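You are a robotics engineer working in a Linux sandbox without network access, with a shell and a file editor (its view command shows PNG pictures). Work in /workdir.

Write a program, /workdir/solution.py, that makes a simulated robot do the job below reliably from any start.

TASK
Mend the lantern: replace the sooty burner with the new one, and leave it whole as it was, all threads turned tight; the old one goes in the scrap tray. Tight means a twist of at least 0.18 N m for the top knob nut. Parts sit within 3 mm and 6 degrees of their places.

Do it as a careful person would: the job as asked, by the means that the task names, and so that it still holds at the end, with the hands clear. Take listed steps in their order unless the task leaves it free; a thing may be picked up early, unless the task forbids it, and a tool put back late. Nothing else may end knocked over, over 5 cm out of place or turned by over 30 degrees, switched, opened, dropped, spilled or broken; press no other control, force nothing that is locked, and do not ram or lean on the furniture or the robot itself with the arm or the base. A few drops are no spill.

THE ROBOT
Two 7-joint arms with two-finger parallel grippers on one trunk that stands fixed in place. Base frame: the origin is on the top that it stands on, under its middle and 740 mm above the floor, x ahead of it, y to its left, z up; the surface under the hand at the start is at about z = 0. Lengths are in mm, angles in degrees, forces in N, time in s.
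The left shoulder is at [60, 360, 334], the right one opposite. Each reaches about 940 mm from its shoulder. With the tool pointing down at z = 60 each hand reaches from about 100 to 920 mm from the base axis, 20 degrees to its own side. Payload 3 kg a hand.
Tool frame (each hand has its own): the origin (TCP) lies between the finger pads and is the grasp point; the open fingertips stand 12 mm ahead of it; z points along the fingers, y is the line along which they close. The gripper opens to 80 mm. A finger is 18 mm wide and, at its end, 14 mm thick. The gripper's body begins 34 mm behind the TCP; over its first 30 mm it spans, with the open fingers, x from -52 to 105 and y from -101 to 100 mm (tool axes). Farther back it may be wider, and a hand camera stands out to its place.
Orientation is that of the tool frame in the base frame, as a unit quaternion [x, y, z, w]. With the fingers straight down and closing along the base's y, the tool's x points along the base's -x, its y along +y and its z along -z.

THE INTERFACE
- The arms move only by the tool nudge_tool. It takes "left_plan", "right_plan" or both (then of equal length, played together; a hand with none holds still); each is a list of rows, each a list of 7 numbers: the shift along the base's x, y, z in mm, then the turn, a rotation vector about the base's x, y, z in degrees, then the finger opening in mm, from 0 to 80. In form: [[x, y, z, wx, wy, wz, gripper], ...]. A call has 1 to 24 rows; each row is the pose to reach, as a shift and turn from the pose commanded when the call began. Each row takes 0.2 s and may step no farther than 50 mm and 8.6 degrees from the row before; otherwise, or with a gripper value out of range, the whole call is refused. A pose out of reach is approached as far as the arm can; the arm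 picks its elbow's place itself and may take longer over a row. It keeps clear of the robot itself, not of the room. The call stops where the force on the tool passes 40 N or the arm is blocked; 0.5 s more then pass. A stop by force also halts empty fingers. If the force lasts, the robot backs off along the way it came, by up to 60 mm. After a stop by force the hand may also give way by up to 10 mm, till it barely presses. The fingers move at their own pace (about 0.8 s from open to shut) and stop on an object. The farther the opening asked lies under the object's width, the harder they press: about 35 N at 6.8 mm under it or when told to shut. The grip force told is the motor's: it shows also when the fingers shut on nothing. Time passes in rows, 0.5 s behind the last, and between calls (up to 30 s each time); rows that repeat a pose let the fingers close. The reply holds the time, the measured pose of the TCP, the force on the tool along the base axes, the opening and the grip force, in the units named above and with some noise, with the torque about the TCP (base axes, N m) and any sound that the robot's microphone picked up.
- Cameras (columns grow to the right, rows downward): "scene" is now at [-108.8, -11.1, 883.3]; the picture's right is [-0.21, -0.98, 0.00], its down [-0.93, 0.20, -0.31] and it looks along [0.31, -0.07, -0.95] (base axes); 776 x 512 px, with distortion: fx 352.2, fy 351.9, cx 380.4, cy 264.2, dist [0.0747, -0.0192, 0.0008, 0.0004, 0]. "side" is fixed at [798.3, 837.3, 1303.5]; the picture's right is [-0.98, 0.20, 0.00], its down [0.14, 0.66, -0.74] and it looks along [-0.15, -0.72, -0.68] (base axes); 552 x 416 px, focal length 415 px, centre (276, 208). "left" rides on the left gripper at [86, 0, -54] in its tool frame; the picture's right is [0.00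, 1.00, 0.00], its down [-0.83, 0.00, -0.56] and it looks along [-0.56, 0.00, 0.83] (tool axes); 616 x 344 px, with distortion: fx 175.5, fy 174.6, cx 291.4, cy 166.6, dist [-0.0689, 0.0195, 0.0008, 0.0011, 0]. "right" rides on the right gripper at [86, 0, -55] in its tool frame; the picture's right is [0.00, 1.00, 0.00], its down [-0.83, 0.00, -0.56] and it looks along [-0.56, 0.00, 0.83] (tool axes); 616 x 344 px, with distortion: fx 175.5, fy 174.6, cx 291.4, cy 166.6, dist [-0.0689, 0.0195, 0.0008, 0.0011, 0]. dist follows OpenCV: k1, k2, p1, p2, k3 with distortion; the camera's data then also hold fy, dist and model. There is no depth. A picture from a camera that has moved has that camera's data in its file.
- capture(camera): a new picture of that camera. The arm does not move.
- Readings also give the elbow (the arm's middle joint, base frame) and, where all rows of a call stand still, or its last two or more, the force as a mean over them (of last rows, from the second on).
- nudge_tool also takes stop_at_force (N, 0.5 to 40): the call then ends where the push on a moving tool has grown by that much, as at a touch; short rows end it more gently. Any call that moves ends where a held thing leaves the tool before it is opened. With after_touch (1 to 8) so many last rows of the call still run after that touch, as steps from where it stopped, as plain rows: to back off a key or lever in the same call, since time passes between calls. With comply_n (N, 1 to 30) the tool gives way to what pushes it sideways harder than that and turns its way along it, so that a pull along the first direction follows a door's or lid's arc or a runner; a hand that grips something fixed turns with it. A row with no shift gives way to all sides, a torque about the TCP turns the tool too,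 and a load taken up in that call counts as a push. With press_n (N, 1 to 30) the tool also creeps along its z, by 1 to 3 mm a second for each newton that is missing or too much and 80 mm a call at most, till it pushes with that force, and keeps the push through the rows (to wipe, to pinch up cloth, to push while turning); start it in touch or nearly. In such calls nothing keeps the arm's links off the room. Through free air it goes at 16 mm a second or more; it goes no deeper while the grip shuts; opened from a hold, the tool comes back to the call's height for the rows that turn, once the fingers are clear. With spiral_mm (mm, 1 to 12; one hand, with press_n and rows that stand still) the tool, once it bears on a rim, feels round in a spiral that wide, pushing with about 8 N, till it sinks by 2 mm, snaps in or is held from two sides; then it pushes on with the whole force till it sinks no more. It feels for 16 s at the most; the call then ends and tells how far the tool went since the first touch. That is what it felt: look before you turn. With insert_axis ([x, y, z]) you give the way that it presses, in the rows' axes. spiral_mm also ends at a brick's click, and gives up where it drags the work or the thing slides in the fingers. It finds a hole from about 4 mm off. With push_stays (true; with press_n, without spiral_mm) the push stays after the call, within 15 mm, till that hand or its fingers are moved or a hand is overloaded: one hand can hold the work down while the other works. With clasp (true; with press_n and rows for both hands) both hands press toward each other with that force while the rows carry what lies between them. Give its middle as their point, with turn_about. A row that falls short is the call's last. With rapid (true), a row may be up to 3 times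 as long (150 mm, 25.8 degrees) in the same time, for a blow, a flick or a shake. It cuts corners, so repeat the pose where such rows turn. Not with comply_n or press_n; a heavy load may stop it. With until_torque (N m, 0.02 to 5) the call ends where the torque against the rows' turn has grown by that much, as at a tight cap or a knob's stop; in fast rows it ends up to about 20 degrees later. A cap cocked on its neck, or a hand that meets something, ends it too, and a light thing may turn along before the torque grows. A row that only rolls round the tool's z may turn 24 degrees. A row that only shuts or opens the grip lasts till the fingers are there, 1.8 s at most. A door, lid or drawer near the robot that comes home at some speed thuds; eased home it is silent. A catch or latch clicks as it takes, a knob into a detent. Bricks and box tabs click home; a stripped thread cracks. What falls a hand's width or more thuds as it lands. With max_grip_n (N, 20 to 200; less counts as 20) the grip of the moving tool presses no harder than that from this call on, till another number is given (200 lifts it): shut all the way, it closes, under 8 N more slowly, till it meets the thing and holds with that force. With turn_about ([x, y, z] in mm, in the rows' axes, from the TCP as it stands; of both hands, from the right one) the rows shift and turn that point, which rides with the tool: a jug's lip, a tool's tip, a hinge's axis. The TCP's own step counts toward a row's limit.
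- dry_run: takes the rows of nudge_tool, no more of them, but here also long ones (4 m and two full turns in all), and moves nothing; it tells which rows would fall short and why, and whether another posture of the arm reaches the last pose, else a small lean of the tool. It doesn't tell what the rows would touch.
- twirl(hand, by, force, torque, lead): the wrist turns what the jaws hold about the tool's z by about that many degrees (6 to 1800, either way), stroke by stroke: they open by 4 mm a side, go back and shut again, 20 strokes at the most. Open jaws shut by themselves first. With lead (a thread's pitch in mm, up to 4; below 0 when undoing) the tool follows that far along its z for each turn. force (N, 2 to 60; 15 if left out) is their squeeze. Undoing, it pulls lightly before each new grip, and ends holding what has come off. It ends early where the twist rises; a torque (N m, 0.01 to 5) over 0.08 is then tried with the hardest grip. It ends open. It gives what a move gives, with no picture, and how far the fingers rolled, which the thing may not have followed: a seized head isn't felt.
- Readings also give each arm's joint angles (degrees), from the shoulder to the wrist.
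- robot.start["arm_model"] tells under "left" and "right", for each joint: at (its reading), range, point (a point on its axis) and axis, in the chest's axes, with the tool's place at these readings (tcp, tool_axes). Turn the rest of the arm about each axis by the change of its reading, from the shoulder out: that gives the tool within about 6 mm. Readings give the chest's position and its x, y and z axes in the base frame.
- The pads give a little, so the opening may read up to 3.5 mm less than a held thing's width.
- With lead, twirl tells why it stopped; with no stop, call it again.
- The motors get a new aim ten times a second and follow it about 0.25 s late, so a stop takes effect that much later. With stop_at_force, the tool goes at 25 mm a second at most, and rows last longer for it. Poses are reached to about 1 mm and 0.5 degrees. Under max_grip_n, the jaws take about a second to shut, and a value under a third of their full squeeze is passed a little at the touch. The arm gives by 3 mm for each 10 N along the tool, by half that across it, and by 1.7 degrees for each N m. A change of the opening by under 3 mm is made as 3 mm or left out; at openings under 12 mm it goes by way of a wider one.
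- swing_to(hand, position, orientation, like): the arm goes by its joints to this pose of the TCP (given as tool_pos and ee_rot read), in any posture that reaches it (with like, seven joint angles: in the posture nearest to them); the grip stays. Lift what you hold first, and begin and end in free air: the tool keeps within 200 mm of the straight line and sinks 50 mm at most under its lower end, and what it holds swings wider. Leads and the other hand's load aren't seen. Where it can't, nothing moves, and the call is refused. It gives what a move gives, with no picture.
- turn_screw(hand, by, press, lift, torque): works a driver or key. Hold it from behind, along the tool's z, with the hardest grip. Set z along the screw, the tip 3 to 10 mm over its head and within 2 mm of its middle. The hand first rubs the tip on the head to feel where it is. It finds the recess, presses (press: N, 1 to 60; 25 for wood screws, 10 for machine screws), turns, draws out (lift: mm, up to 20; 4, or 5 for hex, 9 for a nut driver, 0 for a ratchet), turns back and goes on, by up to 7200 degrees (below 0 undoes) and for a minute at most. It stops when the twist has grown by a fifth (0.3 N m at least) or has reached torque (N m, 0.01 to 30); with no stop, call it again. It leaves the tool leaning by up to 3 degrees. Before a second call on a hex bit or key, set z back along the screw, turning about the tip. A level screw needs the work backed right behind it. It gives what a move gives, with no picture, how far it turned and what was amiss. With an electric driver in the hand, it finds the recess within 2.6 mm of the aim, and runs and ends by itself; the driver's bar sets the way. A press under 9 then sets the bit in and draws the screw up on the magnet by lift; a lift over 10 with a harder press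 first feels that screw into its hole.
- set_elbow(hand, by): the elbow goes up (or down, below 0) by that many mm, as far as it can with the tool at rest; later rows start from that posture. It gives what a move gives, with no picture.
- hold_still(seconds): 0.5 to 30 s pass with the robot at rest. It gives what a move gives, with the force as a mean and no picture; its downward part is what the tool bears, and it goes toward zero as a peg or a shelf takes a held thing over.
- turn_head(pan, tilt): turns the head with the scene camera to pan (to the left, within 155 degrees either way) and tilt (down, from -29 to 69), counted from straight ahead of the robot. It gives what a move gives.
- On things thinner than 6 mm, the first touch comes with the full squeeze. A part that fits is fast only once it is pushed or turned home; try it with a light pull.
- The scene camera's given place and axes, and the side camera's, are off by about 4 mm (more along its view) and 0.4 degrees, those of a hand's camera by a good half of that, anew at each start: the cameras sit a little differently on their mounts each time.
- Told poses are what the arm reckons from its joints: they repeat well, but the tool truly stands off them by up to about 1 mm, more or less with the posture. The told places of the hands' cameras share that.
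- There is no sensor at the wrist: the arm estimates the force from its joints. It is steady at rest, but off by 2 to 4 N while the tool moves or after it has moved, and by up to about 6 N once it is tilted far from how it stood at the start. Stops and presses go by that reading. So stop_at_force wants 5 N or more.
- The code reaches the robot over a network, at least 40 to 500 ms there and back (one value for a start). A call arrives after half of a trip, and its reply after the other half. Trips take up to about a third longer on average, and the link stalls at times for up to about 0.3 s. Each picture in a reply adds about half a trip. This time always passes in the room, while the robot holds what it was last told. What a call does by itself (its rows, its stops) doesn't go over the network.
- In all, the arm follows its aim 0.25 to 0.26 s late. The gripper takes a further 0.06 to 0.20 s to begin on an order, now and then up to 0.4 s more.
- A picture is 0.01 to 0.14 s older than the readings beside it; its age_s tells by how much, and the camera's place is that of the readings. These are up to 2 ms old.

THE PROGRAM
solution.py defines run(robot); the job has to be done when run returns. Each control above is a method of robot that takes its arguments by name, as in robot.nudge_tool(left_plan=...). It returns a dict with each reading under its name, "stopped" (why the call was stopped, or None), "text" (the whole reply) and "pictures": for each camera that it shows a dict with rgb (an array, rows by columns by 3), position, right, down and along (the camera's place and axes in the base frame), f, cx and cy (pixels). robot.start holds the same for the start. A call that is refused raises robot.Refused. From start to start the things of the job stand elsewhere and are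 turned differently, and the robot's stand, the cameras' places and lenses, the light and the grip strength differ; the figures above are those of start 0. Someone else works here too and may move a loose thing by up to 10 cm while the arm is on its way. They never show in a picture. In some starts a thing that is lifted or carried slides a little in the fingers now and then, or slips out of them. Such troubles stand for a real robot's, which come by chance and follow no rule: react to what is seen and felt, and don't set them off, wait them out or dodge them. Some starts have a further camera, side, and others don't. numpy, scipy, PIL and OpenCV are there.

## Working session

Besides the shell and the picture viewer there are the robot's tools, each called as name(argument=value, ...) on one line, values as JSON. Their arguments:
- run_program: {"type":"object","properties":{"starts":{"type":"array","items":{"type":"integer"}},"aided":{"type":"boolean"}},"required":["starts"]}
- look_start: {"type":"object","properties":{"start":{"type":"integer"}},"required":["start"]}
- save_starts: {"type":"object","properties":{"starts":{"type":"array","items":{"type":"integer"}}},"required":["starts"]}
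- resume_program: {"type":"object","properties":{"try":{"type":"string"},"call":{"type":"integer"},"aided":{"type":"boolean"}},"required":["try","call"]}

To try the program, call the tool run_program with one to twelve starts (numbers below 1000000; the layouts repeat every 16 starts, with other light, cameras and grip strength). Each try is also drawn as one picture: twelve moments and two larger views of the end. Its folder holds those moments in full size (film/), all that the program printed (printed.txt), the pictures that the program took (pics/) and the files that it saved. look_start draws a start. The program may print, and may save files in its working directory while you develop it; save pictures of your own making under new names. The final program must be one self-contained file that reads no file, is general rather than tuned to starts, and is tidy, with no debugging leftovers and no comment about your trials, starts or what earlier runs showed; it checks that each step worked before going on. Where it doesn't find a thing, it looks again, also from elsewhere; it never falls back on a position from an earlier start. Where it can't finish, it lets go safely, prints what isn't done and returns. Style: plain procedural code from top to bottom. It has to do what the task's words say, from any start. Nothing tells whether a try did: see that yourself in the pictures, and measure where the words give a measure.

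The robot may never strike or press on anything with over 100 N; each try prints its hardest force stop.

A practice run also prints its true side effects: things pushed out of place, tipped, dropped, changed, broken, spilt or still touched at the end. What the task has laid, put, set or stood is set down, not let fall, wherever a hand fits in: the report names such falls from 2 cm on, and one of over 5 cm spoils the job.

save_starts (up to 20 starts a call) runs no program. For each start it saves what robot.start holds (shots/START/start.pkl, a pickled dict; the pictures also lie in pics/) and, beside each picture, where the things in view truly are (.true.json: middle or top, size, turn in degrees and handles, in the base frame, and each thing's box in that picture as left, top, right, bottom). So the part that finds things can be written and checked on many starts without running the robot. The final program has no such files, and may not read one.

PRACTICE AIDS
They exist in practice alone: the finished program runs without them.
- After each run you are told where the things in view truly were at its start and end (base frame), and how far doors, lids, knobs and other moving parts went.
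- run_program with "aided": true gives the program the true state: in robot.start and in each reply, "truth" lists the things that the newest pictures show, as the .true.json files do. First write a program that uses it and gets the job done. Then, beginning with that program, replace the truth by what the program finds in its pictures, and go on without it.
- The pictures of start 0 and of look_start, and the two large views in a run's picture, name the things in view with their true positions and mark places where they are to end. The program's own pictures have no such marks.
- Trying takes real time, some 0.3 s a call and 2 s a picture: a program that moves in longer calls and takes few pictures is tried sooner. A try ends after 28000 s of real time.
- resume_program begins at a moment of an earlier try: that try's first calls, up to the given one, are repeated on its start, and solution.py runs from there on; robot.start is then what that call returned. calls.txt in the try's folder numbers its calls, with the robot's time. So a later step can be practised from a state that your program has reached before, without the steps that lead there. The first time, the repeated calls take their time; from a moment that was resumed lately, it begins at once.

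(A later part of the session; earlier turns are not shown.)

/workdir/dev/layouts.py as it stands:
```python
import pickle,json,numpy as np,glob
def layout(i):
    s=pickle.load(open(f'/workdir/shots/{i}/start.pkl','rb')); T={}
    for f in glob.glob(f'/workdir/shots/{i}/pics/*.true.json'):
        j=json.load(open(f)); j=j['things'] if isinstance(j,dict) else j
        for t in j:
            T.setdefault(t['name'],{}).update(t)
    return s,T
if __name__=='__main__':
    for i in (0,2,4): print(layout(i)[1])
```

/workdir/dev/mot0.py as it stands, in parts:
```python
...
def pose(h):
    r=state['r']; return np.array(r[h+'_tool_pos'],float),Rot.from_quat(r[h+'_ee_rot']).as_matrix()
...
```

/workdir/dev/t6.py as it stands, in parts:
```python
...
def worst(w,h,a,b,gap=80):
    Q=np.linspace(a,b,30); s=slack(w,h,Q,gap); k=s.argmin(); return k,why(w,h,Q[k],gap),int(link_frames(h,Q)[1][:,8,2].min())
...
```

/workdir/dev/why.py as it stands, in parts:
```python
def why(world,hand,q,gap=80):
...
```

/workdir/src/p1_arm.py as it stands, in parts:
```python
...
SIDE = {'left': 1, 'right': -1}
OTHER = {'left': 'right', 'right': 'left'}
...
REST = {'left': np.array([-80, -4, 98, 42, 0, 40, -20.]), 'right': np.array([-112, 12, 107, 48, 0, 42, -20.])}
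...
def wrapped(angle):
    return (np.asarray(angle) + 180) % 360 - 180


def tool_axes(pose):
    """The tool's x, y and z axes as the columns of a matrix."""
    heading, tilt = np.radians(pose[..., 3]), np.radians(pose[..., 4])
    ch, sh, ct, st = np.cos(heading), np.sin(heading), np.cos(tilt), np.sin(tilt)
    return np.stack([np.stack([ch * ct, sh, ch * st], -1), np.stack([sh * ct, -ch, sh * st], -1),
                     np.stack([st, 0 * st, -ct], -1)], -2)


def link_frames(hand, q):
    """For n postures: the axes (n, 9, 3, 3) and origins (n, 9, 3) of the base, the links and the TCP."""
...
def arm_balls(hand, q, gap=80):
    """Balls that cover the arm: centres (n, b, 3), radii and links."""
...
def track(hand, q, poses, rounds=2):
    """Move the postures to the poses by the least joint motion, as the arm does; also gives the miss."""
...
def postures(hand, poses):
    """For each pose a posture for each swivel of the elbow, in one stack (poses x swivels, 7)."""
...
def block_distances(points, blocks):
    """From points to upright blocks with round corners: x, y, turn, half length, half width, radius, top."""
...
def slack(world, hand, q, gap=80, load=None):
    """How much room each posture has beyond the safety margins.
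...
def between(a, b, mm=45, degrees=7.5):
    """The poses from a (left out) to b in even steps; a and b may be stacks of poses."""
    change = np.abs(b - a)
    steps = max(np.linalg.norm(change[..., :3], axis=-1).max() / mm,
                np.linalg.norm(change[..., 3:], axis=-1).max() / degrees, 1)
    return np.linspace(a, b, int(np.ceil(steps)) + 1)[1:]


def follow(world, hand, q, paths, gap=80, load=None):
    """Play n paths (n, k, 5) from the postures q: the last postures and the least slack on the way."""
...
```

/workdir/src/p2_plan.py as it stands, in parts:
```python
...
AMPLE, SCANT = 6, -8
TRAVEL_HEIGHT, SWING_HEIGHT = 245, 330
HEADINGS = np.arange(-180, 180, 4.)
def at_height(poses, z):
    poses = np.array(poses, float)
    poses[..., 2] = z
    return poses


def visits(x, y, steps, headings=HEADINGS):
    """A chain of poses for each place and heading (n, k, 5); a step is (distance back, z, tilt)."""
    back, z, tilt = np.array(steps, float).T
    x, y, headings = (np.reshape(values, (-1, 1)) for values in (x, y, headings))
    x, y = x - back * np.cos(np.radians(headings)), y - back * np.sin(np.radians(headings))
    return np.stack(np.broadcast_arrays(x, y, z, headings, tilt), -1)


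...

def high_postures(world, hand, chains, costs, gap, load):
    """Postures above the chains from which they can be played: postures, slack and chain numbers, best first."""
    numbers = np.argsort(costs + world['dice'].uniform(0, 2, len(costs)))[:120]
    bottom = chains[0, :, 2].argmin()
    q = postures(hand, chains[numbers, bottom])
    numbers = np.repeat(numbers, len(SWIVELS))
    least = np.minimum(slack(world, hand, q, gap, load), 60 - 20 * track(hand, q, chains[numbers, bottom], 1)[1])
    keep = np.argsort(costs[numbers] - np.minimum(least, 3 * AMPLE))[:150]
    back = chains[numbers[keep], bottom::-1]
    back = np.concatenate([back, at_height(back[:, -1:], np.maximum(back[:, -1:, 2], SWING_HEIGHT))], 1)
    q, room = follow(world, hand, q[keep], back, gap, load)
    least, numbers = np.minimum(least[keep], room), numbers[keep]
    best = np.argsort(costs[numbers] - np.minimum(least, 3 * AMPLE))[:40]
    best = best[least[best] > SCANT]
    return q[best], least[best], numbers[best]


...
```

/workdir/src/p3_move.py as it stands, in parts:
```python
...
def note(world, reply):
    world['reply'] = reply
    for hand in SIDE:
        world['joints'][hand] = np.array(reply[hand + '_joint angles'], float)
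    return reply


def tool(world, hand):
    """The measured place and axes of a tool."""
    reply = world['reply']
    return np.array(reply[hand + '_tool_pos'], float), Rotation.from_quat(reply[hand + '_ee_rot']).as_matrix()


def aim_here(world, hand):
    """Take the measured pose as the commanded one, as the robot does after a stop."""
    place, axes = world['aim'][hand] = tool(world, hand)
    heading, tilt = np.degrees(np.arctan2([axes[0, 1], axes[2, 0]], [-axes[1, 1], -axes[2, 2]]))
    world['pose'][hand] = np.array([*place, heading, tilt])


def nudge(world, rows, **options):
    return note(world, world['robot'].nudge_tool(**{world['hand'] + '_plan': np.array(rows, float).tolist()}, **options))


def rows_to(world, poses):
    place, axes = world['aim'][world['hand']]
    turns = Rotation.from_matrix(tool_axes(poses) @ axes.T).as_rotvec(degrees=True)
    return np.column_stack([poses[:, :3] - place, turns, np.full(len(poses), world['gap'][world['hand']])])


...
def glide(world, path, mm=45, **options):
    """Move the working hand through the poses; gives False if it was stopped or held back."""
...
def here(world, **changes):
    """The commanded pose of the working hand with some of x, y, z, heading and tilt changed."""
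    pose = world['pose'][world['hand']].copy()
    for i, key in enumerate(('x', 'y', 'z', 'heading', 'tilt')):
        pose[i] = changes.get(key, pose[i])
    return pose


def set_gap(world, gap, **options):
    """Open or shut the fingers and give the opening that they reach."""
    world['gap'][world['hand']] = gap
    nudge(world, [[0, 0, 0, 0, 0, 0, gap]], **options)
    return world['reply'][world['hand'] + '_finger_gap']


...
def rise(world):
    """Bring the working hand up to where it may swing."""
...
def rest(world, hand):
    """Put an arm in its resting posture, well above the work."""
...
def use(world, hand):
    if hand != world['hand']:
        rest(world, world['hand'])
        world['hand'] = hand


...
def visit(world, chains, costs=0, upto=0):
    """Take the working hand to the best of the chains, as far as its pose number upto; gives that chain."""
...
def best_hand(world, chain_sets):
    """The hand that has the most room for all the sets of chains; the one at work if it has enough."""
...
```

View /workdir/pics/m.png

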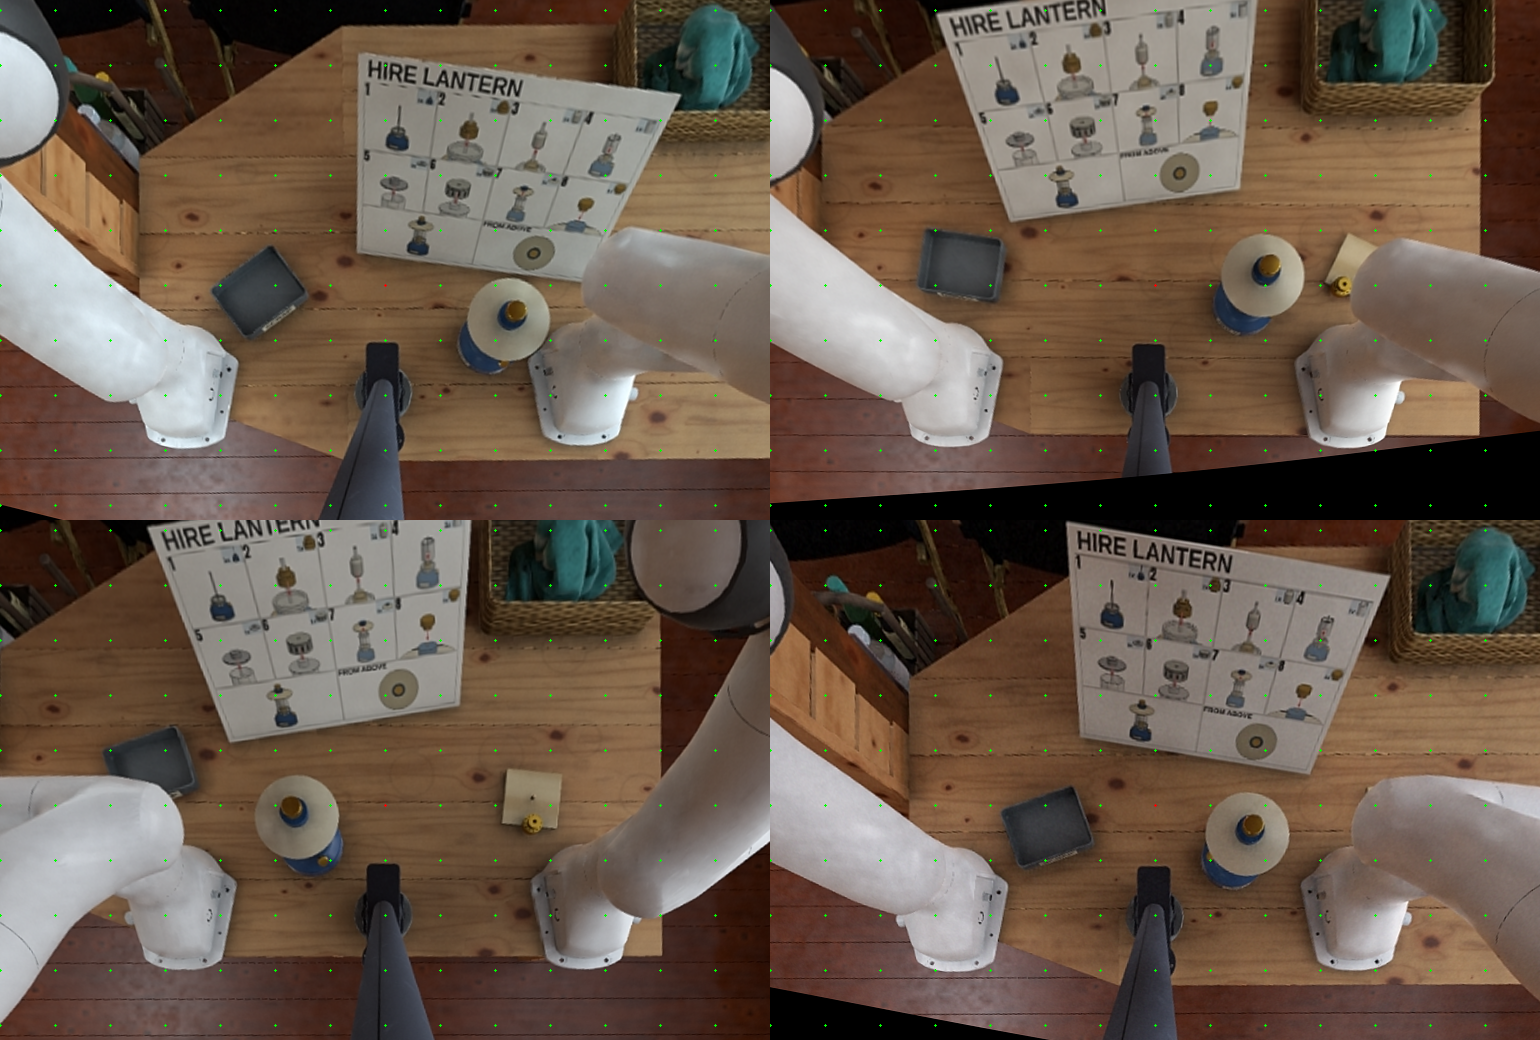

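```bash
cd /workdir && cat > src/p0_head.py <<'E'
"""Mend the lantern: take it apart, change the burner, put it together and tighten the nut.

Lengths are in mm, angles in degrees.  A pose is (x, y, z, heading, tilt): the fingers point
toward the heading, raised from straight down by the tilt, with the hand camera on top.
"""
import cv2
import numpy as np
from scipy.spatial.transform import Rotation


class Trouble(Exception):
    """The job cannot go on."""


class Dropped(Exception):
    """A part has left the fingers."""


# The parts on the lantern's rod, from the top down.  seat: height of the foot on the lantern;
# grip: height of the TCP over the foot; back: how far the TCP stays short of the axis, so that the
# rod clears the hand camera; width: what the fingers close on; squeeze: their force in N.
PART_KEYS = ('seat', 'height', 'radius', 'grip', 'back', 'tilt', 'width', 'squeeze')
PARTS = {name: dict(zip(PART_KEYS, values)) for name, values in {
    'nut': (190, 21, 15, 16, 0, 0, 28.2, 30),
    'shade': (160, 30, 62, 31, 0, 50, 39.1, 30),
    'chimney': (149, 23, 25, 20, 0, 50, 49, 25),
    'shield': (145, 17, 33, 20.5, 0, 50, 22, 30),
    'globe': (75, 70, 29, 63, 0, 50, 57.4, 20),
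    'mantle': (99, 36, 14, 27, 0, 50, 26, 20),
    'sooty burner': (75, 24, 17, 28.5, 3, 61, 20.1, 30),
    'burner': (75, 24, 17, 28.5, 3, 61, 20.1, 30)}.items()}
COVERS = ['shade', 'chimney', 'shield', 'globe', 'mantle']
ROD_TOP, PITCH, THREAD_TURN = 198, 1, 2200

E
cat > src/p5_job.py <<'E'
# ---------------------------------------------------------------- handling the parts

# The feet of the mast and of the arms, as blocks.
FEET = np.array([[0, 0, 0, 35, 0, 55, 100], [20, 360, 0, 55, 35, 62, 140], [20, -360, 0, 55, 35, 62, 140]])
HOPS = [(0, 0)] + [(r * np.cos(a), r * np.sin(a)) for r, n in ((1.8, 6), (3.6, 12)) for a in np.arange(n) * 2 * np.pi / n]


def free_spots(world, name):
    """Places on the table with room for the part, and what it costs to go there."""
    part, (x, y) = PARTS[name], (grid.ravel() for grid in np.mgrid[40:431:20, -400:331:20])
    blocks = np.vstack(list(world['blocks'].values()) + [FEET])
    room = block_distances(np.column_stack([x, y, 0 * x]), blocks).min(1) - part['radius']
    spots = np.column_stack([x, y, np.tile([0, 0, 0, part['radius'], part['height']], (len(x), 1))])
    kept = world['kept free']
    free = (room > 22) & ((block_distances(kept[:, :3], spots) - kept[:, 3:]).min(0, initial=99) > 10)
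    away = np.hypot(x - world['where']['lantern'][0], y - world['where']['lantern'][1])
    costs = away / 70 + np.maximum(45 - room, 0) / 12
    free &= away > 95 + part['radius']
    return x[free], y[free], costs[free]


def spot_visits(x, y, costs, steps, headings):
    """Chains and their costs for all pairs of a place and a heading."""
    count = len(headings)
    return visits(np.repeat(x, count), np.repeat(y, count), steps, np.tile(headings, len(x))), np.repeat(costs, count)


def clear_height(part):
    """How high the TCP has to be for the held part to pass over the rod."""
    return max(TRAVEL_HEIGHT, ROD_TOP + 17 + part['grip'])


def lantern_steps(name):
    """The steps of a visit to the lantern: where the rod shows beside the held part, over it, and down."""
    part = PARTS[name]
    aside = 1.35 * part['radius'] + 12 if part['tilt'] else 0
    return [(aside, clear_height(part), part['tilt']), (part['back'], clear_height(part), part['tilt']),
            (part['back'], part['seat'] + part['grip'], part['tilt'])]


def table_steps(name, foot=0):
    part = PARTS[name]
    return [(part['back'], foot + part['grip'] + 55, part['tilt']), (part['back'], foot + part['grip'], part['tilt'])]


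def over(world, place, back, z):
    """The pose at a height that brings the TCP to a place, or that far short of it."""
    heading = np.radians(here(world)[3])
    return here(world, x=place[0] - back * np.cos(heading), y=place[1] - back * np.sin(heading), z=z)


def feel_down(world, z, wanted, mm=5, force=6):
    """Sink toward z and give the height reached; a stop above the wanted height has to come twice."""
    x, y = here(world)[:2]
    reached = np.inf
    for _ in range(4):
        glide(world, [here(world, x=x, y=y, z=z)], mm, stop_at_force=force)
        last, reached = reached, tool(world, world['hand'])[0][2]
        if reached <= wanted or reached > last - 0.8:
            break
    return reached


def grasp(world, name, z):
    """Sink to the height z around the part and shut the fingers; gives whether they hold it."""
    part = PARTS[name]
    glide(world, [here(world, z=min(here(world)[2], z + 28))], 30)
    if feel_down(world, z, z + 1.5) < z + 3:
        if abs(set_gap(world, part['width'] - 8, max_grip_n=part['squeeze']) - part['width'] + 1) < 3.5:
            return True
        set_gap(world, min(80, part['width'] + 24))
    glide(world, [here(world, z=max(z + 55, TRAVEL_HEIGHT if name in world['stack'] else 0))], 25)
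    return False


def lift(world, name):
    """Raise the grasped part off the rod or the table."""
    on_rod = name in world['stack']
    world['held'] = name
    forget(world, name)
    z = clear_height(PARTS[name]) if on_rod else here(world)[2] + 40
    if not glide(world, [here(world, z=z)], 14):
        raise Trouble('the %s does not come free' % name)


def let_go(world, z):
    """Open the fingers around the part and rise to the height z."""
    name, world['held'] = world['held'], None
    set_gap(world, min(80, PARTS[name]['width'] + 24))
    glide(world, [here(world, z=z)], 25)


def take(world, name):
    """Pick a part from the lantern or from the table."""
    part = PARTS[name]
    world['gap'][world['hand']] = min(80, part['width'] + 24)
    for _ in range(6):
        x, y, foot = world['where'][name]
        chain = visit(world, visits(x, y, lantern_steps(name)[1:] if name in world['stack'] else table_steps(name)))
        if not still_there(world, name):
            continue
        glide(world, [over(world, world['where'][name], part['back'], chain[0, 2])])
        if grasp(world, name, foot + part['grip']):
            return lift(world, name)
    raise Trouble('the %s could not be grasped' % name)


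def set_down(world, name, z):
    """Lower the held part till it stands, which it should with the TCP at z, and let go of it."""
    glide(world, [here(world, z=z + 14)], 25)
    feel_down(world, z - 6, z + 2, 2.5)
    let_go(world, z + 55)


def park(world, name):
    """Stand the held part on a free place of the table."""
    part = PARTS[name]
    turns = [0, 25, -25, 50, -50, 80, -80, 120, -120, 170] if part['tilt'] else [0, 45, -45, 90, -90]
    visit(world, *spot_visits(*free_spots(world, name), table_steps(name), here(world)[3] + np.array(turns)))
    offset = held_offset(world, name)
    record(world, name, *(here(world)[:2] + offset[:2]), 0)
    set_down(world, name, -offset[2])
    still_there(world, name)


def line_up(world, name, chains):
    """Bring the held part over the rod; gives the height of the TCP over the part's foot."""
    for _ in range(4):
        chain = visit(world, chains(*world['where']['lantern'][:2]))
        if still_there(world, 'lantern'):
            offset = held_offset(world, name)
            glide(world, [over(world, world['where']['lantern'] - offset, 0, chain[0, 2])], 30)
            glide(world, [here(world, z=ROD_TOP + 5 - offset[2])], 20)
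            return -offset[2], chain
    raise Trouble('the lantern does not stay in its place')


def thread(world, name):
    """Put the held part over the rod and down to its seat."""
    part = PARTS[name]
    for _ in range(3):
        hang = line_up(world, name, lambda x, y: visits(x, y, lantern_steps(name)))[0]
        seat, (x, y, reached) = part['seat'] + hang, here(world)[:3]
        for dx, dy in HOPS:
            if dx or dy:
                glide(world, [here(world, z=reached + 3), here(world, x=x + dx, y=y + dy, z=reached + 3)])
            reached = feel_down(world, seat - 4, seat + 2)
            if reached - hang + part['height'] < ROD_TOP - 6:
                break
        if reached > seat + 2.5 and reached - hang + part['height'] < ROD_TOP - 6:
            reached = feel_down(world, seat - 4, seat + 2, force=11)
        if reached <= seat + 2.5:
            let_go(world, clear_height(part))
            world['stack'].append(name)
            record(world, 'lantern', *world['where']['lantern'])
            return
        glide(world, [here(world, z=clear_height(part))], 14)
    raise Trouble('the %s does not go down to its seat' % name)


def scrap(world, name):
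    """Lay the held burner in the tray; the hand stands steeper for that, to clear the rim."""
    for _ in range(4):
        x, y, floor = world['where']['tray']
        visit(world, visits(x, y, [(0, 130, 38), (0, floor + 33, 38)]))
        if still_there(world, 'tray'):
            glide(world, [over(world, world['where']['tray'], -10, 130)])
            return set_down(world, name, floor + 33)
    raise Trouble('the tray does not stay in its place')


def bring_burner(world, swapper):
    """Move the new burner to a place where the swapping hand can take it from the side."""
    part = PARTS['burner']
    for _ in range(6):
        x, y, foot = world['where']['burner']
        chains = visits(x, y, [(0, foot + 85, 0), (0, foot + 16, 0)])
        use(world, best_hand(world, [(chains, 58)]))
        world['gap'][world['hand']] = 58
        visit(world, chains)
        if not still_there(world, 'burner'):
            continue
        x, y, foot = world['where']['burner']
        glide(world, [here(world, x=x, y=y), here(world, x=x, y=y, z=foot + 42)], 30)
        z = feel_down(world, foot + 16, foot + 22)
        if z < foot + 26 and 16 < set_gap(world, 12, max_grip_n=part['squeeze']) < 40:
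            break
        set_gap(world, 58)
        glide(world, [here(world, z=foot + 85)], 25)
    else:
        raise Trouble('the new burner could not be grasped')
    lift(world, 'burner')
    chains, costs = spot_visits(*free_spots(world, 'burner'), table_steps('burner'), np.arange(-180, 180, 30))
    q, rooms, numbers = high_postures(dict(world, joints=REST), swapper, chains, costs, 44, None, 400)
    if len(q) == 0:
        raise Trouble('there is no room to put the new burner')
    ends = chains[numbers, -1]
    spots = ends[:, :2] + part['back'] * np.column_stack([np.cos(np.radians(ends[:, 3])), np.sin(np.radians(ends[:, 3]))])
    costs = costs[numbers] + np.maximum(2 * AMPLE - rooms, 0)
    chain = visit(world, *spot_visits(*spots.T, costs, [(0, 85, 0), (0, 16, 0)], np.arange(-180, 180, 30)))
    chosen = np.linalg.norm(spots - chain[0, :2], axis=1).argmin()
    low = follow(world, swapper, q[chosen][None], np.array([[at_height(ends[chosen], SWING_HEIGHT), ends[chosen]]]))[0]
    centres, radii, _ = arm_balls(swapper, low, 44)
    world['kept free'] = np.column_stack([centres[0], radii])
    record(world, 'burner', *chain[0, :2], 0)
    set_down(world, 'burner', z - foot + 4)
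    still_there(world, 'burner')


# ---------------------------------------------------------------- the nut


def nut_visits(x, y, half, way):
    """Chains that come down on the nut and turn by twice half, to the left (way 1) or to the right (-1)."""
    chains = visits(x, y, [(0, TRAVEL_HEIGHT, 0), (0, 206.1, 0), (0, 206, 0)])
    chains[..., 3] += way * half * np.array([-1, -1, 1])
    return chains


def nut_stroke(world):
    """The hand for the nut and half the longest stroke that it has room for."""
    x, y, _ = world['where']['lantern']
    resting, options = dict(world, joints=REST), []
    for half in (87, 65, 45, 30, 18):
        for hand in (world['hand'], OTHER[world['hand']]):
            rooms = high_postures(resting, hand, nut_visits(x, y, half, 1), np.zeros(len(HEADINGS)), 40, None)[1]
            options.append((np.sort(np.append(rooms, [-99] * 3))[-3:].mean(), hand, half))
            if options[-1][0] >= AMPLE + 2:
                return hand, half
    return max(options)[1:]


def roll(world, pose, gap, degrees=22, **options):
    """Open or shut the fingers, then turn to the pose; gives whether it got there."""
    hand = world['hand']
    world['gap'][hand] = gap
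    pose[3] = here(world)[3] + wrapped(pose[3] - here(world)[3])
    poses = between(here(world), pose, 45, degrees)[:23]
    reply = nudge(world, np.vstack([[0, 0, 0, 0, 0, 0, gap], rows_to(world, poses)]), **options)
    world['pose'][hand], world['aim'][hand] = poses[-1], (poses[-1, :3], tool_axes(poses[-1]))
    if reply['stopped'] or 'press_n' in options or 'out of reach' in reply['text']:
        aim_here(world, hand)
    return not reply['stopped']


def stroke(world, heading, degrees=22, **options):
    """Grip the nut and turn it toward the heading; gives how far it turned."""
    before, part = here(world), PARTS['nut']
    rising = PITCH * wrapped(heading - before[3]) / 360
    roll(world, here(world, z=before[2] + rising, heading=heading), part['width'] - 8, degrees,
         max_grip_n=part['squeeze'], **options)
    if abs(world['reply'][world['hand'] + '_finger_gap'] - part['width']) > 4:
        raise Trouble('the fingers have lost the nut')
    return abs(wrapped(here(world)[3] - before[3]))


def unscrew(world, half):
    """Undo the nut and lift it off."""
    hand = world['hand']
    world['gap'][hand] = 50
    for _ in range(5):
        chain = visit(world, nut_visits(*world['where']['lantern'][:2], half, 1))
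        if still_there(world, 'nut'):
            glide(world, [over(world, world['where']['nut'], 0, TRAVEL_HEIGHT)])
            if grasp(world, 'nut', 206):
                break
    else:
        raise Trouble('the nut could not be grasped')
    start, turned, due = here(world), 0, THREAD_TURN + 100
    turned = stroke(world, start[3] + min(2 * half, 50), 8, press_n=20)
    for _ in range(150):
        if turned >= due:
            weight = world['robot'].hold_still(seconds=0.5)[hand + '_wrist_force'][2]
            z = here(world)[2]
            free = glide(world, [here(world, z=z + 7)], 2.5, stop_at_force=7)
            if free and world['robot'].hold_still(seconds=0.5)[hand + '_wrist_force'][2] > weight - 4:
                return lift(world, 'nut')
            glide(world, [here(world, z=z)], 3)
            due += 360
        if due > 2 * THREAD_TURN:
            break
        roll(world, at_height(start, 206 + min(6, PITCH * turned / 360)), 38)
        turned += stroke(world, start[3] + np.clip(due - turned + 1, 10, 2 * half))
    raise Trouble('the nut does not come off')


def seat_nut(world, half):
    """Find the rod's tip with the held nut: where it fits, it sinks lower than beside it."""
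    for _ in range(3):
        hang = line_up(world, 'nut', lambda x, y: nut_visits(x, y, half, -1))[0]
        x, y = here(world)[:2]
        glide(world, [here(world, x=x + 4)])
        heights = [feel_down(world, ROD_TOP + hang - 7, ROD_TOP + hang + 1.5, 1.5)]
        for dx, dy in HOPS:
            glide(world, [here(world, z=max(heights) + 2), here(world, x=x + dx, y=y + dy, z=max(heights) + 2)])
            heights.append(feel_down(world, ROD_TOP + hang - 7, ROD_TOP + hang + 1.5, 1.5))
            if heights[-1] < max(heights) - 1.2 and heights[-1] > ROD_TOP + hang - 5:
                return
        glide(world, [here(world, z=TRAVEL_HEIGHT)], 14)
    raise Trouble('the nut does not go onto the rod')


def twist(world):
    return world['reply'][world['hand'] + '_torque'][2]


def screw_on(world, half):
    """Run the nut down and tighten it, pressing on it so that the lantern does not turn along."""
    seat_nut(world, half)
    start, turned = here(world), 0
    for _ in range(200):
        if turned < THREAD_TURN - 500:
            turned += stroke(world, start[3] - 2 * half, press_n=8)
        else:
            turned += stroke(world, start[3] - min(2 * half, 150), 7, press_n=20, until_torque=0.3)
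            if twist(world) > 0.25:
                stroke(world, here(world)[3] - 6, 3, press_n=20)
                if twist(world) > 0.33:
                    break
        if turned > THREAD_TURN + 1200:
            raise Trouble('the nut does not get tight')
        world['held'] = None
        roll(world, at_height(start, 206 + max(0, 6 - PITCH * turned / 360)), 38)
    world['held'] = 'nut'
    let_go(world, TRAVEL_HEIGHT)
    world['stack'].append('nut')
    record(world, 'lantern', *world['where']['lantern'])


# ---------------------------------------------------------------- the job


def begin(robot):
    world = {'robot': robot, 'joints': {}, 'pose': {}, 'aim': {}, 'gap': dict.fromkeys(SIDE, 80), 'hand': 'left',
             'held': None, 'where': {}, 'blocks': {}, 'stack': ['sooty burner'] + COVERS[::-1] + ['nut'],
             'kept free': np.zeros((0, 4)), 'dice': np.random.default_rng(0)}
    note(world, robot.start)
    for hand in SIDE:
        aim_here(world, hand)
    return world


def mend(world):
    survey(world)
    for hand in ('right', 'left'):
        rest(world, hand)
    look_for_burner(world)
    x, y, _ = world['where']['lantern']
    bare = dict(world, hand='left', blocks={key: value for key, value in world['blocks'].items() if key not in PARTS})
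    swapper = best_hand(bare, [(visits(x, y, lantern_steps('burner')), 44)])
    stacker = best_hand(dict(bare, hand=swapper), [(visits(x, y, lantern_steps(name)), 80) for name in ('globe', 'shade')])
    bring_burner(world, swapper)
    world['hand'], at_work = stacker, world['hand']
    turner, half = nut_stroke(world)
    world['hand'] = at_work
    use(world, turner)
    unscrew(world, half)
    park(world, 'nut')
    use(world, stacker)
    for name in COVERS:
        take(world, name)
        park(world, name)
    use(world, swapper)
    take(world, 'sooty burner')
    scrap(world, 'sooty burner')
    take(world, 'burner')
    thread(world, 'burner')
    use(world, stacker)
    for name in COVERS[::-1]:
        take(world, name)
        thread(world, name)
    use(world, turner)
    take(world, 'nut')
    screw_on(world, half)
    rise(world)


def run(robot):
    world = begin(robot)
    try:
        mend(world)
    except (Trouble, Dropped) as trouble:
        print('Not done:', repr(trouble))
E
cat > src/p4_know.py <<'E'
# ---------------------------------------------------------------- where things are


def record(world, name, x, y, foot, turn=0):
    """Note where a thing stands, and the room that it takes."""
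    world['where'][name] = np.array([x, y, foot], float)
    if name == 'lantern':
        blocks = [[x, y, 0, 0, 0, 56, 62], [x, y, 0, 0, 0, 36, 81], [x, y, 0, 0, 0, 8, ROD_TOP]]
        for part in world['stack']:
            record(world, part, x, y, PARTS[part]['seat'])
    elif name == 'leaflet':
        blocks = [[x, y, turn, 210, 97 * (7.6 - k) / 8, 3, 265 * (k + 1) / 8] for k in range(8)]
    elif name == 'tray':
        blocks = [[x, y, turn, 68, 53, 2, 30]]
    elif name == 'stand':
        blocks = [[x, y, turn, 50, 50, 0, -8], [x, y, 0, 0, 0, 3, 21]]
    else:
        blocks = [[x, y, 0, 0, 0, PARTS[name]['radius'], foot + PARTS[name]['height']]]
    world['blocks'][name] = np.array(blocks, float)


def forget(world, name):
    world['blocks'].pop(name, None)
    if name in world['stack']:
        world['stack'].remove(name)


def note_room(world):
    """Keep the arms off what stands on the far side of the table, and off the wall at its left end."""
    wall = max(442, world['where']['tray'][1] + 215)
    world['blocks']['room'] = np.array([[750, 0, 0, 300, 900, 0, 115], [672, wall + 500, 0, 500, 500, 0, 2000.]])


E
cat > dev/aided.py <<'E'

# ================================================================ development only: truth in place of vision
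TRUE = {'nut': 'top knob nut', 'shade': 'lantern shade', 'chimney': 'slotted chimney', 'shield': 'heat shield', 'globe': 'lantern globe',
        'mantle': 'gauze mantle', 'sooty burner': 'sooty burner', 'burner': 'burner', 'lantern': 'hire lantern tank', 'tray': 'scrap tray',
        'leaflet': 'lantern leaflet', 'stand': 'spare part stand'}
def truth_of(reply): return {t['name']: t for t in reply.get('truth', [])}
def snap(world, camera, label):
    reply = world['robot'].capture(camera=camera); SAVE(world, camera, label, reply)
    return truth_of(reply)
def take_truth(world, T, name):
    t = T.get(TRUE[name])
    if t is None: return False
    c = t.get('centre', t.get('top'))
    record(world, name, c[0], c[1], 4 if name == 'tray' else (c[2] - 12 if name == 'burner' else t['foot_top_z'][0]), t['yaw']); return True
def survey(world):
    T = truth_of(world['robot'].start); T.update(snap(world, 'scene', 'survey'))
    for n in ('lantern', 'tray', 'leaflet'): assert take_truth(world, T, n), n
    note_room(world)
def look_for_burner(world):
    snap(world, 'scene', 'survey rest')
    world['hand'] = 'right'
    dx, dy = (g.ravel() for g in np.meshgrid([0, 50, 100], [0, 50, -50]))
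    visit(world, *spot_visits(280 + dx, -400 + dy, np.hypot(dx, dy) / 30, [(0, 330, 25)], np.arange(-180, 180, 30.)))
    T = snap(world, 'right', 'find burner')
    assert take_truth(world, T, 'burner'); take_truth(world, T, 'stand')
def still_there(world, name):
    T = snap(world, world['hand'], 'look ' + name)
    key = 'lantern' if name in world['stack'] else name
    old = world['where'][key].copy()
    if not take_truth(world, T, key): raise Trouble('lost ' + key)
    if name == 'nut' and key == 'lantern': take_truth(world, T, 'nut')
    if key in PARTS and T[TRUE[key]]['tilt'] > 35: raise Trouble('fallen ' + key)
    return np.linalg.norm(old[:2] - world['where'][key][:2]) < 10
def held_offset(world, name):
    t = snap(world, world['hand'], 'held ' + name)[TRUE[name]]
    offset = np.array([*t['centre'][:2], t['foot_top_z'][0]]) - tool(world, world['hand'])[0]
    print('      held', name, offset.round(1), 'tilt', t['tilt'])
    return offset
E
cat > dev/hooks.py <<'E'

# ================================================================ development only: logging
import pickle, time, sys, traceback
np.set_printoptions(precision=1, suppress=True, linewidth=200)
LOG = {'shots': [], 'truth': {}, 'calls': 0}
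def SAVE(world, camera, label, reply):
    picture = dict(reply['pictures'][camera]); picture['rgb'] = cv2.imencode('.png', picture['rgb'])[1]
    LOG['shots'].append({'label': label, 'camera': camera, 'picture': picture, 'truth': reply.get('truth'), 'call': LOG['calls'],
        'reply': {k: v for k, v in world['reply'].items() if k not in ('pictures', 'truth')}, 'held': world['held'], 'stack': list(world['stack']),
        'where': {k: v.copy() for k, v in world['where'].items()}})
class Logged:
    def __init__(self, robot): self.robot, self.start, self.Refused = robot, robot.start, robot.Refused
    def __getattr__(self, name):
        def call(**kw):
            LOG['calls'] += 1
            try: r = getattr(self.robot, name)(**kw)
            except self.Refused as e:
                print('  #%d %s REFUSED %s' % (LOG['calls'], name, e)); raise
            h = kw.get('hand') or ('left' if 'left_plan' in kw else 'right' if 'right_plan' in kw else LOG.get('h', 'left')); LOG['h'] = h
            opts = {k: v for k, v in kw.items() if k in ('stop_at_force', 'press_n', 'until_torque')}
            if name == 'dry_run':
                if 'short' in r['text']: print('  #%d dry:' % LOG['calls'], r['text'][:200])
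            elif 'time_s' in r and h + '_tool_pos' in r:
                A = Rotation.from_quat(r[h + '_ee_rot']).as_matrix(); hd, tl = np.degrees(np.arctan2([A[0, 1], A[2, 0]], [-A[1, 1], -A[2, 2]]))
                extra = [l[:150] for l in r['text'].split('\n') if not l.startswith(('left_', 'right_', 'chest', 'head', 'time_s', 'left joints', 'right joints', 'truth')) and l]
                print('  #%d t%.0f %s %s n%d %s h%.0f t%.0f g%.1f F%s Tz%.2f q%s' % (LOG['calls'], r['time_s'], name[:5], h[0], len(kw.get(h + '_plan', [])), np.array(r[h + '_tool_pos']), hd, tl,
                      r[h + '_finger_gap'], np.round(r[h + '_wrist_force']).astype(int), r[h + '_torque'][2], np.round(r[h + '_joint angles']).astype(int)), opts or '', extra or '')
            for t in r.get('truth', []) or []:
                if t['name'] in ('teal t-shirt',): continue
                c = np.array(t.get('centre', t.get('top'))); old = LOG['truth'].get(t['name']); held = LOG['world']['held']
                if old is not None and (np.abs(c - old[0]).max() > 3.5 or abs(t.get('tilt', 0) - old[1]) > 2) and not (held and TRUE_NAMES[held] == t['name']):
                    print('      TRUTH', t['name'], old[0], '->', c, 'tilt', t.get('tilt'), 'yaw', t['yaw']); old = None
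                if old is None or (held and TRUE_NAMES[held] == t['name']): LOG['truth'][t['name']] = (c, t.get('tilt', 0))
            return r
        return call
TRUE_NAMES = {'nut': 'top knob nut', 'shade': 'lantern shade', 'chimney': 'slotted chimney', 'shield': 'heat shield', 'globe': 'lantern globe',
        'mantle': 'gauze mantle', 'sooty burner': 'sooty burner', 'burner': 'burner'}
def traced(f):
    def g(world, *a, **k):
        print('>', f.__name__, *[x for x in a if isinstance(x, (str, int))]); return f(world, *a, **k)
    return g
for _n in ('take', 'park', 'thread', 'scrap', 'bring_burner', 'unscrew', 'seat_nut', 'screw_on', 'rest'): globals()[_n] = traced(globals()[_n])
_begin, _run = begin, run
def begin(robot):
    LOG['world'] = _begin(robot); return LOG['world']
def run(robot):
    LOG.update(shots=[], truth={}, calls=0); t0 = time.process_time()
    try: _run(Logged(robot))
    except Exception: traceback.print_exc(file=sys.stdout)
    print('cpu', round(time.process_time() - t0))
    pickle.dump(LOG['shots'], open('shots.pkl', 'wb'))
E
python3 - <<'E'
s=open('/workdir/src/p2_plan.py').read()
s=s.replace("def high_postures(world, hand, chains, costs, gap, load):","def high_postures(world, hand, chains, costs, gap, load, tries=120):").replace("len(costs)))[:120]","len(costs)))[:tries]")
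open('/workdir/src/p2_plan.py','w').write(s)
E
cat > dev/build.sh <<'E'
#!/bin/bash
# build.sh aided|logged|final [out]
cd /workdir; OUT=${2:-solution.py}
case $1 in
 aided) F="src/p0_head.py src/p1_arm.py src/p2_plan.py src/p3_move.py src/p4_know.py src/p5_job.py dev/aided.py dev/hooks.py";;
 logged) F="src/p[0-9]*.py dev/hooks.py";;
 final) F="src/p[0-9]*.py";;
esac
python3 - $OUT $F <<'P'
import sys,glob
parts=[open(f).read().strip('\n') for a in sys.argv[2:] for f in sorted(glob.glob(a))]
open(sys.argv[1],'w').write('\n\n\n'.join(parts)+'\n')
P
python3 -m py_compile $OUT && wc -l $OUT
E
chmod +x dev/build.sh; dev/build.sh aided dev/sol_mock.py
```

```text
1018 dev/sol_mock.py
```

```bash
cd /workdir/dev && cat > mock.py <<'E'
import sys,io,contextlib,time
exec(open('/workdir/dev/sol_mock.py').read())
from layouts import layout
exec(open('/workdir/dev/why.py').read())
def SAVE(*a): pass
class Mock:
    class Refused(Exception): pass
    def __init__(s,i,seed=0):
        st,T=layout(i); s.T=T; s.q={h:np.array(st[h+'_joint angles'],float) for h in SIDE}; s.t=0; s.gap=dict.fromkeys(SIDE,80.); s.held=None
        s.rng=r=np.random.default_rng(seed+100*i); j=lambda a:r.uniform(-a,a,2) if seed else 0
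        s.L=np.array(T['hire lantern tank']['centre'][:2])+j(20); s.P={n:np.array([*s.L,p['seat']],float) for n,p in PARTS.items()}
        b=T['burner']['centre']; s.P['burner']=np.array([*(b[:2]+np.zeros(2)+j(0)),b[2]-12.]); s.thread=2190.; s.tz=0
        f=T['lantern leaflet']; f['centre']=[*(np.array(f['centre'][:2])+j(15)),133]
        s.aim={h:s.fk(h) for h in SIDE}; s.worst=(99,''); s.swings=0; s.start=s.reply()
    def fk(s,h):
        A,O=link_frames(h,s.q[h][None]); return O[0,8],A[0,8]
    def truth(s):
        out=[{'name':'hire lantern tank','centre':[*s.L,99],'yaw':0,'tilt':0,'foot_top_z':[0,198]}]+[s.T[n] for n in ('scrap tray','lantern leaflet','spare part stand') if n in s.T]
        for n,p in s.P.items(): out.append({'name':TRUE[n],'centre':[p[0],p[1],p[2]+PARTS[n]['height']/2],'yaw':0,'tilt':0,'foot_top_z':[p[2],p[2]+PARTS[n]['height']]})
        return out
    def reply(s,stopped=None):
        r={'time_s':s.t,'stopped':stopped,'text':'','truth':s.truth(),'pictures':{}}
        for h in SIDE:
            p,A=s.fk(h); r.update({h+'_tool_pos':p,h+'_ee_rot':Rotation.from_matrix(A).as_quat(),h+'_joint angles':s.q[h].copy(),h+'_finger_gap':s.gap[h],h+'_wrist_force':[0,0,0],h+'_torque':[0,0,s.tz]})
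        return r
    def capture(s,camera): s.t+=.5; return s.reply()
    def hold_still(s,seconds): s.t+=seconds; return s.reply()
    def dry_run(s,**k): s.t+=.3; return {'text':'ok'}
    def check(s,h):
        w=dict(LOG['world'],joints=s.q)
        if w['blocks']:
            v=slack(w,h,s.q[h][None],s.gap[h])[0]
            if v<s.worst[0] and s.t>25: s.worst=(round(v),why(w,h,s.q[h],s.gap[h]).split()[0],LOG['calls'])
    def swing_to(s,hand,position,orientation,like):
        s.swings+=1
        for q in np.linspace(s.q[hand],like,15)[1:]: s.q[hand]=q; s.check(hand)
        s.aim[hand]=s.fk(hand); s.t+=3.5
        if s.held: s.P[s.held]=s.fk(hand)[0]+s.off
        return s.reply()
    def support(s,n,xy):
        d=np.linalg.norm(xy-s.L)
        if d<10: return (196 if n=='nut' else PARTS[n]['seat']) if d<1.5 else 198
        t=s.T['scrap tray']; return 4 if np.linalg.norm(xy-t.get('top',t.get('centre'))[:2])<30 else 0
    def nudge_tool(s,left_plan=None,right_plan=None,**k):
        h='left' if left_plan else 'right'; rows=np.array(left_plan or right_plan); assert 1<=len(rows)<=24
        p0,A0=s.aim[h]; last=np.zeros(7); s.t+=.8
        for row in rows:
            d=row-last; last=row; assert np.linalg.norm(d[:3])<=50,d
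            assert np.linalg.norm(d[3:6])<=8.6 or (np.linalg.norm(d[3:5])<.5 and abs(d[5])<=24),d
            s.t+=max(.2,np.linalg.norm(d[:3])/25 if 'stop_at_force' in k else 0)
            p=p0+row[:3]; A=Rotation.from_rotvec(row[3:6],degrees=True).as_matrix()@A0; stop=None
            on=s.held=='nut' and s.thread>0 and np.linalg.norm(s.P['nut'][:2]-s.L)<2
            if s.held and not on and 'stop_at_force' in k and row[2]<0:
                z=s.support(s.held,(p+s.off)[:2])-s.off[2]
                if p[2]<z-1: p[2]=z; stop='force'
            pose=np.r_[p,np.degrees(np.arctan2([A[0,1],A[2,0]],[-A[1,1],-A[2,2]]))]
            if s.held=='nut' and np.linalg.norm(s.P['nut'][:2]-s.L)<2 and s.P['nut'][2]<196.6:
                s.thread=max(0,s.thread-d[5]); s.tz=float(np.clip((s.thread-2190)*.02,0,.6)) if d[5]<0 else 0
                if s.tz>k.get('until_torque',9): stop='torque'
            s.q[h]=track(h,s.q[h][None],pose[None],6)[0][0]; s.aim[h]=(p,A); s.check(h)
            if s.held: s.P[s.held]=p+s.off if not on else np.array([*s.L,196-s.thread/365])
            if s.held and row[6]>s.gap[h]:
                if not on: s.P[s.held][2]=s.support(s.held,s.P[s.held][:2])
                s.held=None; s.tz=0
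            if not s.held:
                s.gap[h]=row[6]
                for n,c in s.P.items():
                    if np.linalg.norm(c[:2]-p[:2])<8 and abs(p[2]-c[2]-PARTS[n]['grip'])<(14 if n=='burner' else 3) and row[6]<PARTS[n]['width']: s.held=n; s.gap[h]=PARTS[n]['width']; s.off=c-p
            if stop: return s.reply(stop)
        return s.reply()
if __name__=='__main__':
    seed=int(sys.argv[1])
    for i in map(int,sys.argv[2:]):
        m=Mock(i,seed); buf=io.StringIO(); t0=time.time()
        with contextlib.redirect_stdout(buf): run(m)
        txt=buf.getvalue(); open(f'/tmp/mock{i}.txt','w').write(txt)
        bad=[l for l in txt.split('\n') if 'Not done' in l or 'Error' in l]; lastop=[l for l in txt.split('\n') if l.startswith('>')][-1]
        print(i,'t',round(m.t),'calls',LOG['calls'],'swings',m.swings,'rests',txt.count('> rest'),'worst',m.worst,'cpu',round(time.time()-t0),bad,lastop if bad else '',flush=True)
E
export OMP_NUM_THREADS=1 OPENBLAS_NUM_THREADS=1; timeout 300 python3 mock.py 0 1; tail -30 /tmp/mock1.txt | cut -c1-200
```

```text
1 t 27 calls 12 swings 7 rests 2 worst (17, 'q4:17', 11) cpu 4 ["Not done: Trouble('the arm found no clear way')"] > bring_burner left
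  #1 t0 captu l n0 [480.8 -63.4 375.7] h180 t-0 g80.0 F[0 0 0] Tz0.00 q[ 34   7  12 103  -2  70  46]  
> rest right
  #2 t4 swing r n0 [ 686.7 -494.5  619.7] h-176 t-33 g80.0 F[0 0 0] Tz0.00 q[-68  -6  54  94   0  53 -22]  
  #3 t8 swing r n0 [ 520.2 -547.6 1072.1] h174 t-94 g80.0 F[0 0 0] Tz0.00 q[-112   12  107   48    0   42  -20]  
> rest left
  #4 t11 swing l n0 [617.1  26.9 777. ] h157 t-51 g80.0 F[0 0 0] Tz0.00 q[-23   2  55  73  -1  55  13]  
  #5 t14 swing l n0 [ 498.5  161.6 1100.1] h165 t-98 g80.0 F[0 0 0] Tz0.00 q[-80  -4  98  42   0  40 -20]  
  #6 t15 captu l n0 [ 498.5  161.6 1100.1] h165 t-98 g80.0 F[0 0 0] Tz0.00 q[-80  -4  98  42   0  40 -20]  
  #7 t18 swing r n0 [ 702.2 -398.2  647.1] h-172 t-30 g80.0 F[0 0 0] Tz0.00 q[-100  -15   87   83   10   65  -23]  
  #8 t22 swing r n0 [ 514.8 -431.8  407.6] h175 t11 g80.0 F[0 0 0] Tz0.00 q[-88 -41  67 117  21  87 -25]  
  #9 t26 swing r n0 [ 280. -400.  330.] h150 t25 g80.0 F[0 0 0] Tz0.00 q[-76 -68  47 152  31 110 -28]  
  #11 t27 nudge r n1 [ 280. -400.  330.] h150 t25 g80.0 F[0 0 0] Tz0.00 q[-76 -68  47 152  31 110 -28]  
  #12 t27 captu r n0 [ 280. -400.  330.] h150 t25 g80.0 F[0 0 0] Tz0.00 q[-76 -68  47 152  31 110 -28]  
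> bring_burner left
Not done: Trouble('the arm found no clear way')
cpu 4
```

```bash
cd /workdir/dev && cat > d1.py <<'E'
exec(open('mock.py').read().split("if __name__")[0])
m=Mock(1,0)
with contextlib.redirect_stdout(io.StringIO()): run(m)
w=LOG['world']; x,y,f=w['where']['burner']; c=visits(x,y,[(0,f+85,0),(0,f+16,0)]); print(x,y,f,w['hand'])
for h in SIDE:
    ww=dict(w,joints=REST); P=c[::6,1]; Q=postures(h,P); s=np.minimum(slack(ww,h,Q,58),60-20*track(h,Q,np.repeat(P,11,0),1)[1])
    for k in np.argsort(-s)[:3]: print(h,s[k],Q[k],why(ww,h,Q[k],58))
    print(high_postures(ww,h,c,np.zeros(len(c)),58,None)[1])
E
python3 d1.py
```

```text
195.0 -345.0 9.0 right
left -24.891441345214844 [  63.4   56.6   20.1   81.3  -23.4   46.2 -220.6] other6-2:-25 q7:-17 shade5:-16
left -24.891441345214844 [  50.3   63.4   38.7   79.6  -44.6   52.7 -211.1] other6-2:-25 shade5:-19 q7:-7
left -24.891441345214844 [  35.4   84.4   70.    77.1  -79.6   72.  -202.2] other6-2:-25 shade5:-22 q7:2
[]
right -8.937227259101363 [ -38.6   14.1   19.3  173.  -143.7    7.8  -67.9] self6-2:-9 q4:-4 shade8:6
right -11.829820871674599 [ -38.6   14.1   19.3  173.  -143.7    7.8  -43.9] self8-0:-12 q4:-4 shade8:14
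right -15.459473722571957 [ 51.3  14.1 -19.3 173.  143.7   7.8  56.6] self6-1:-15 q4:-4 shade6:1
[]
```

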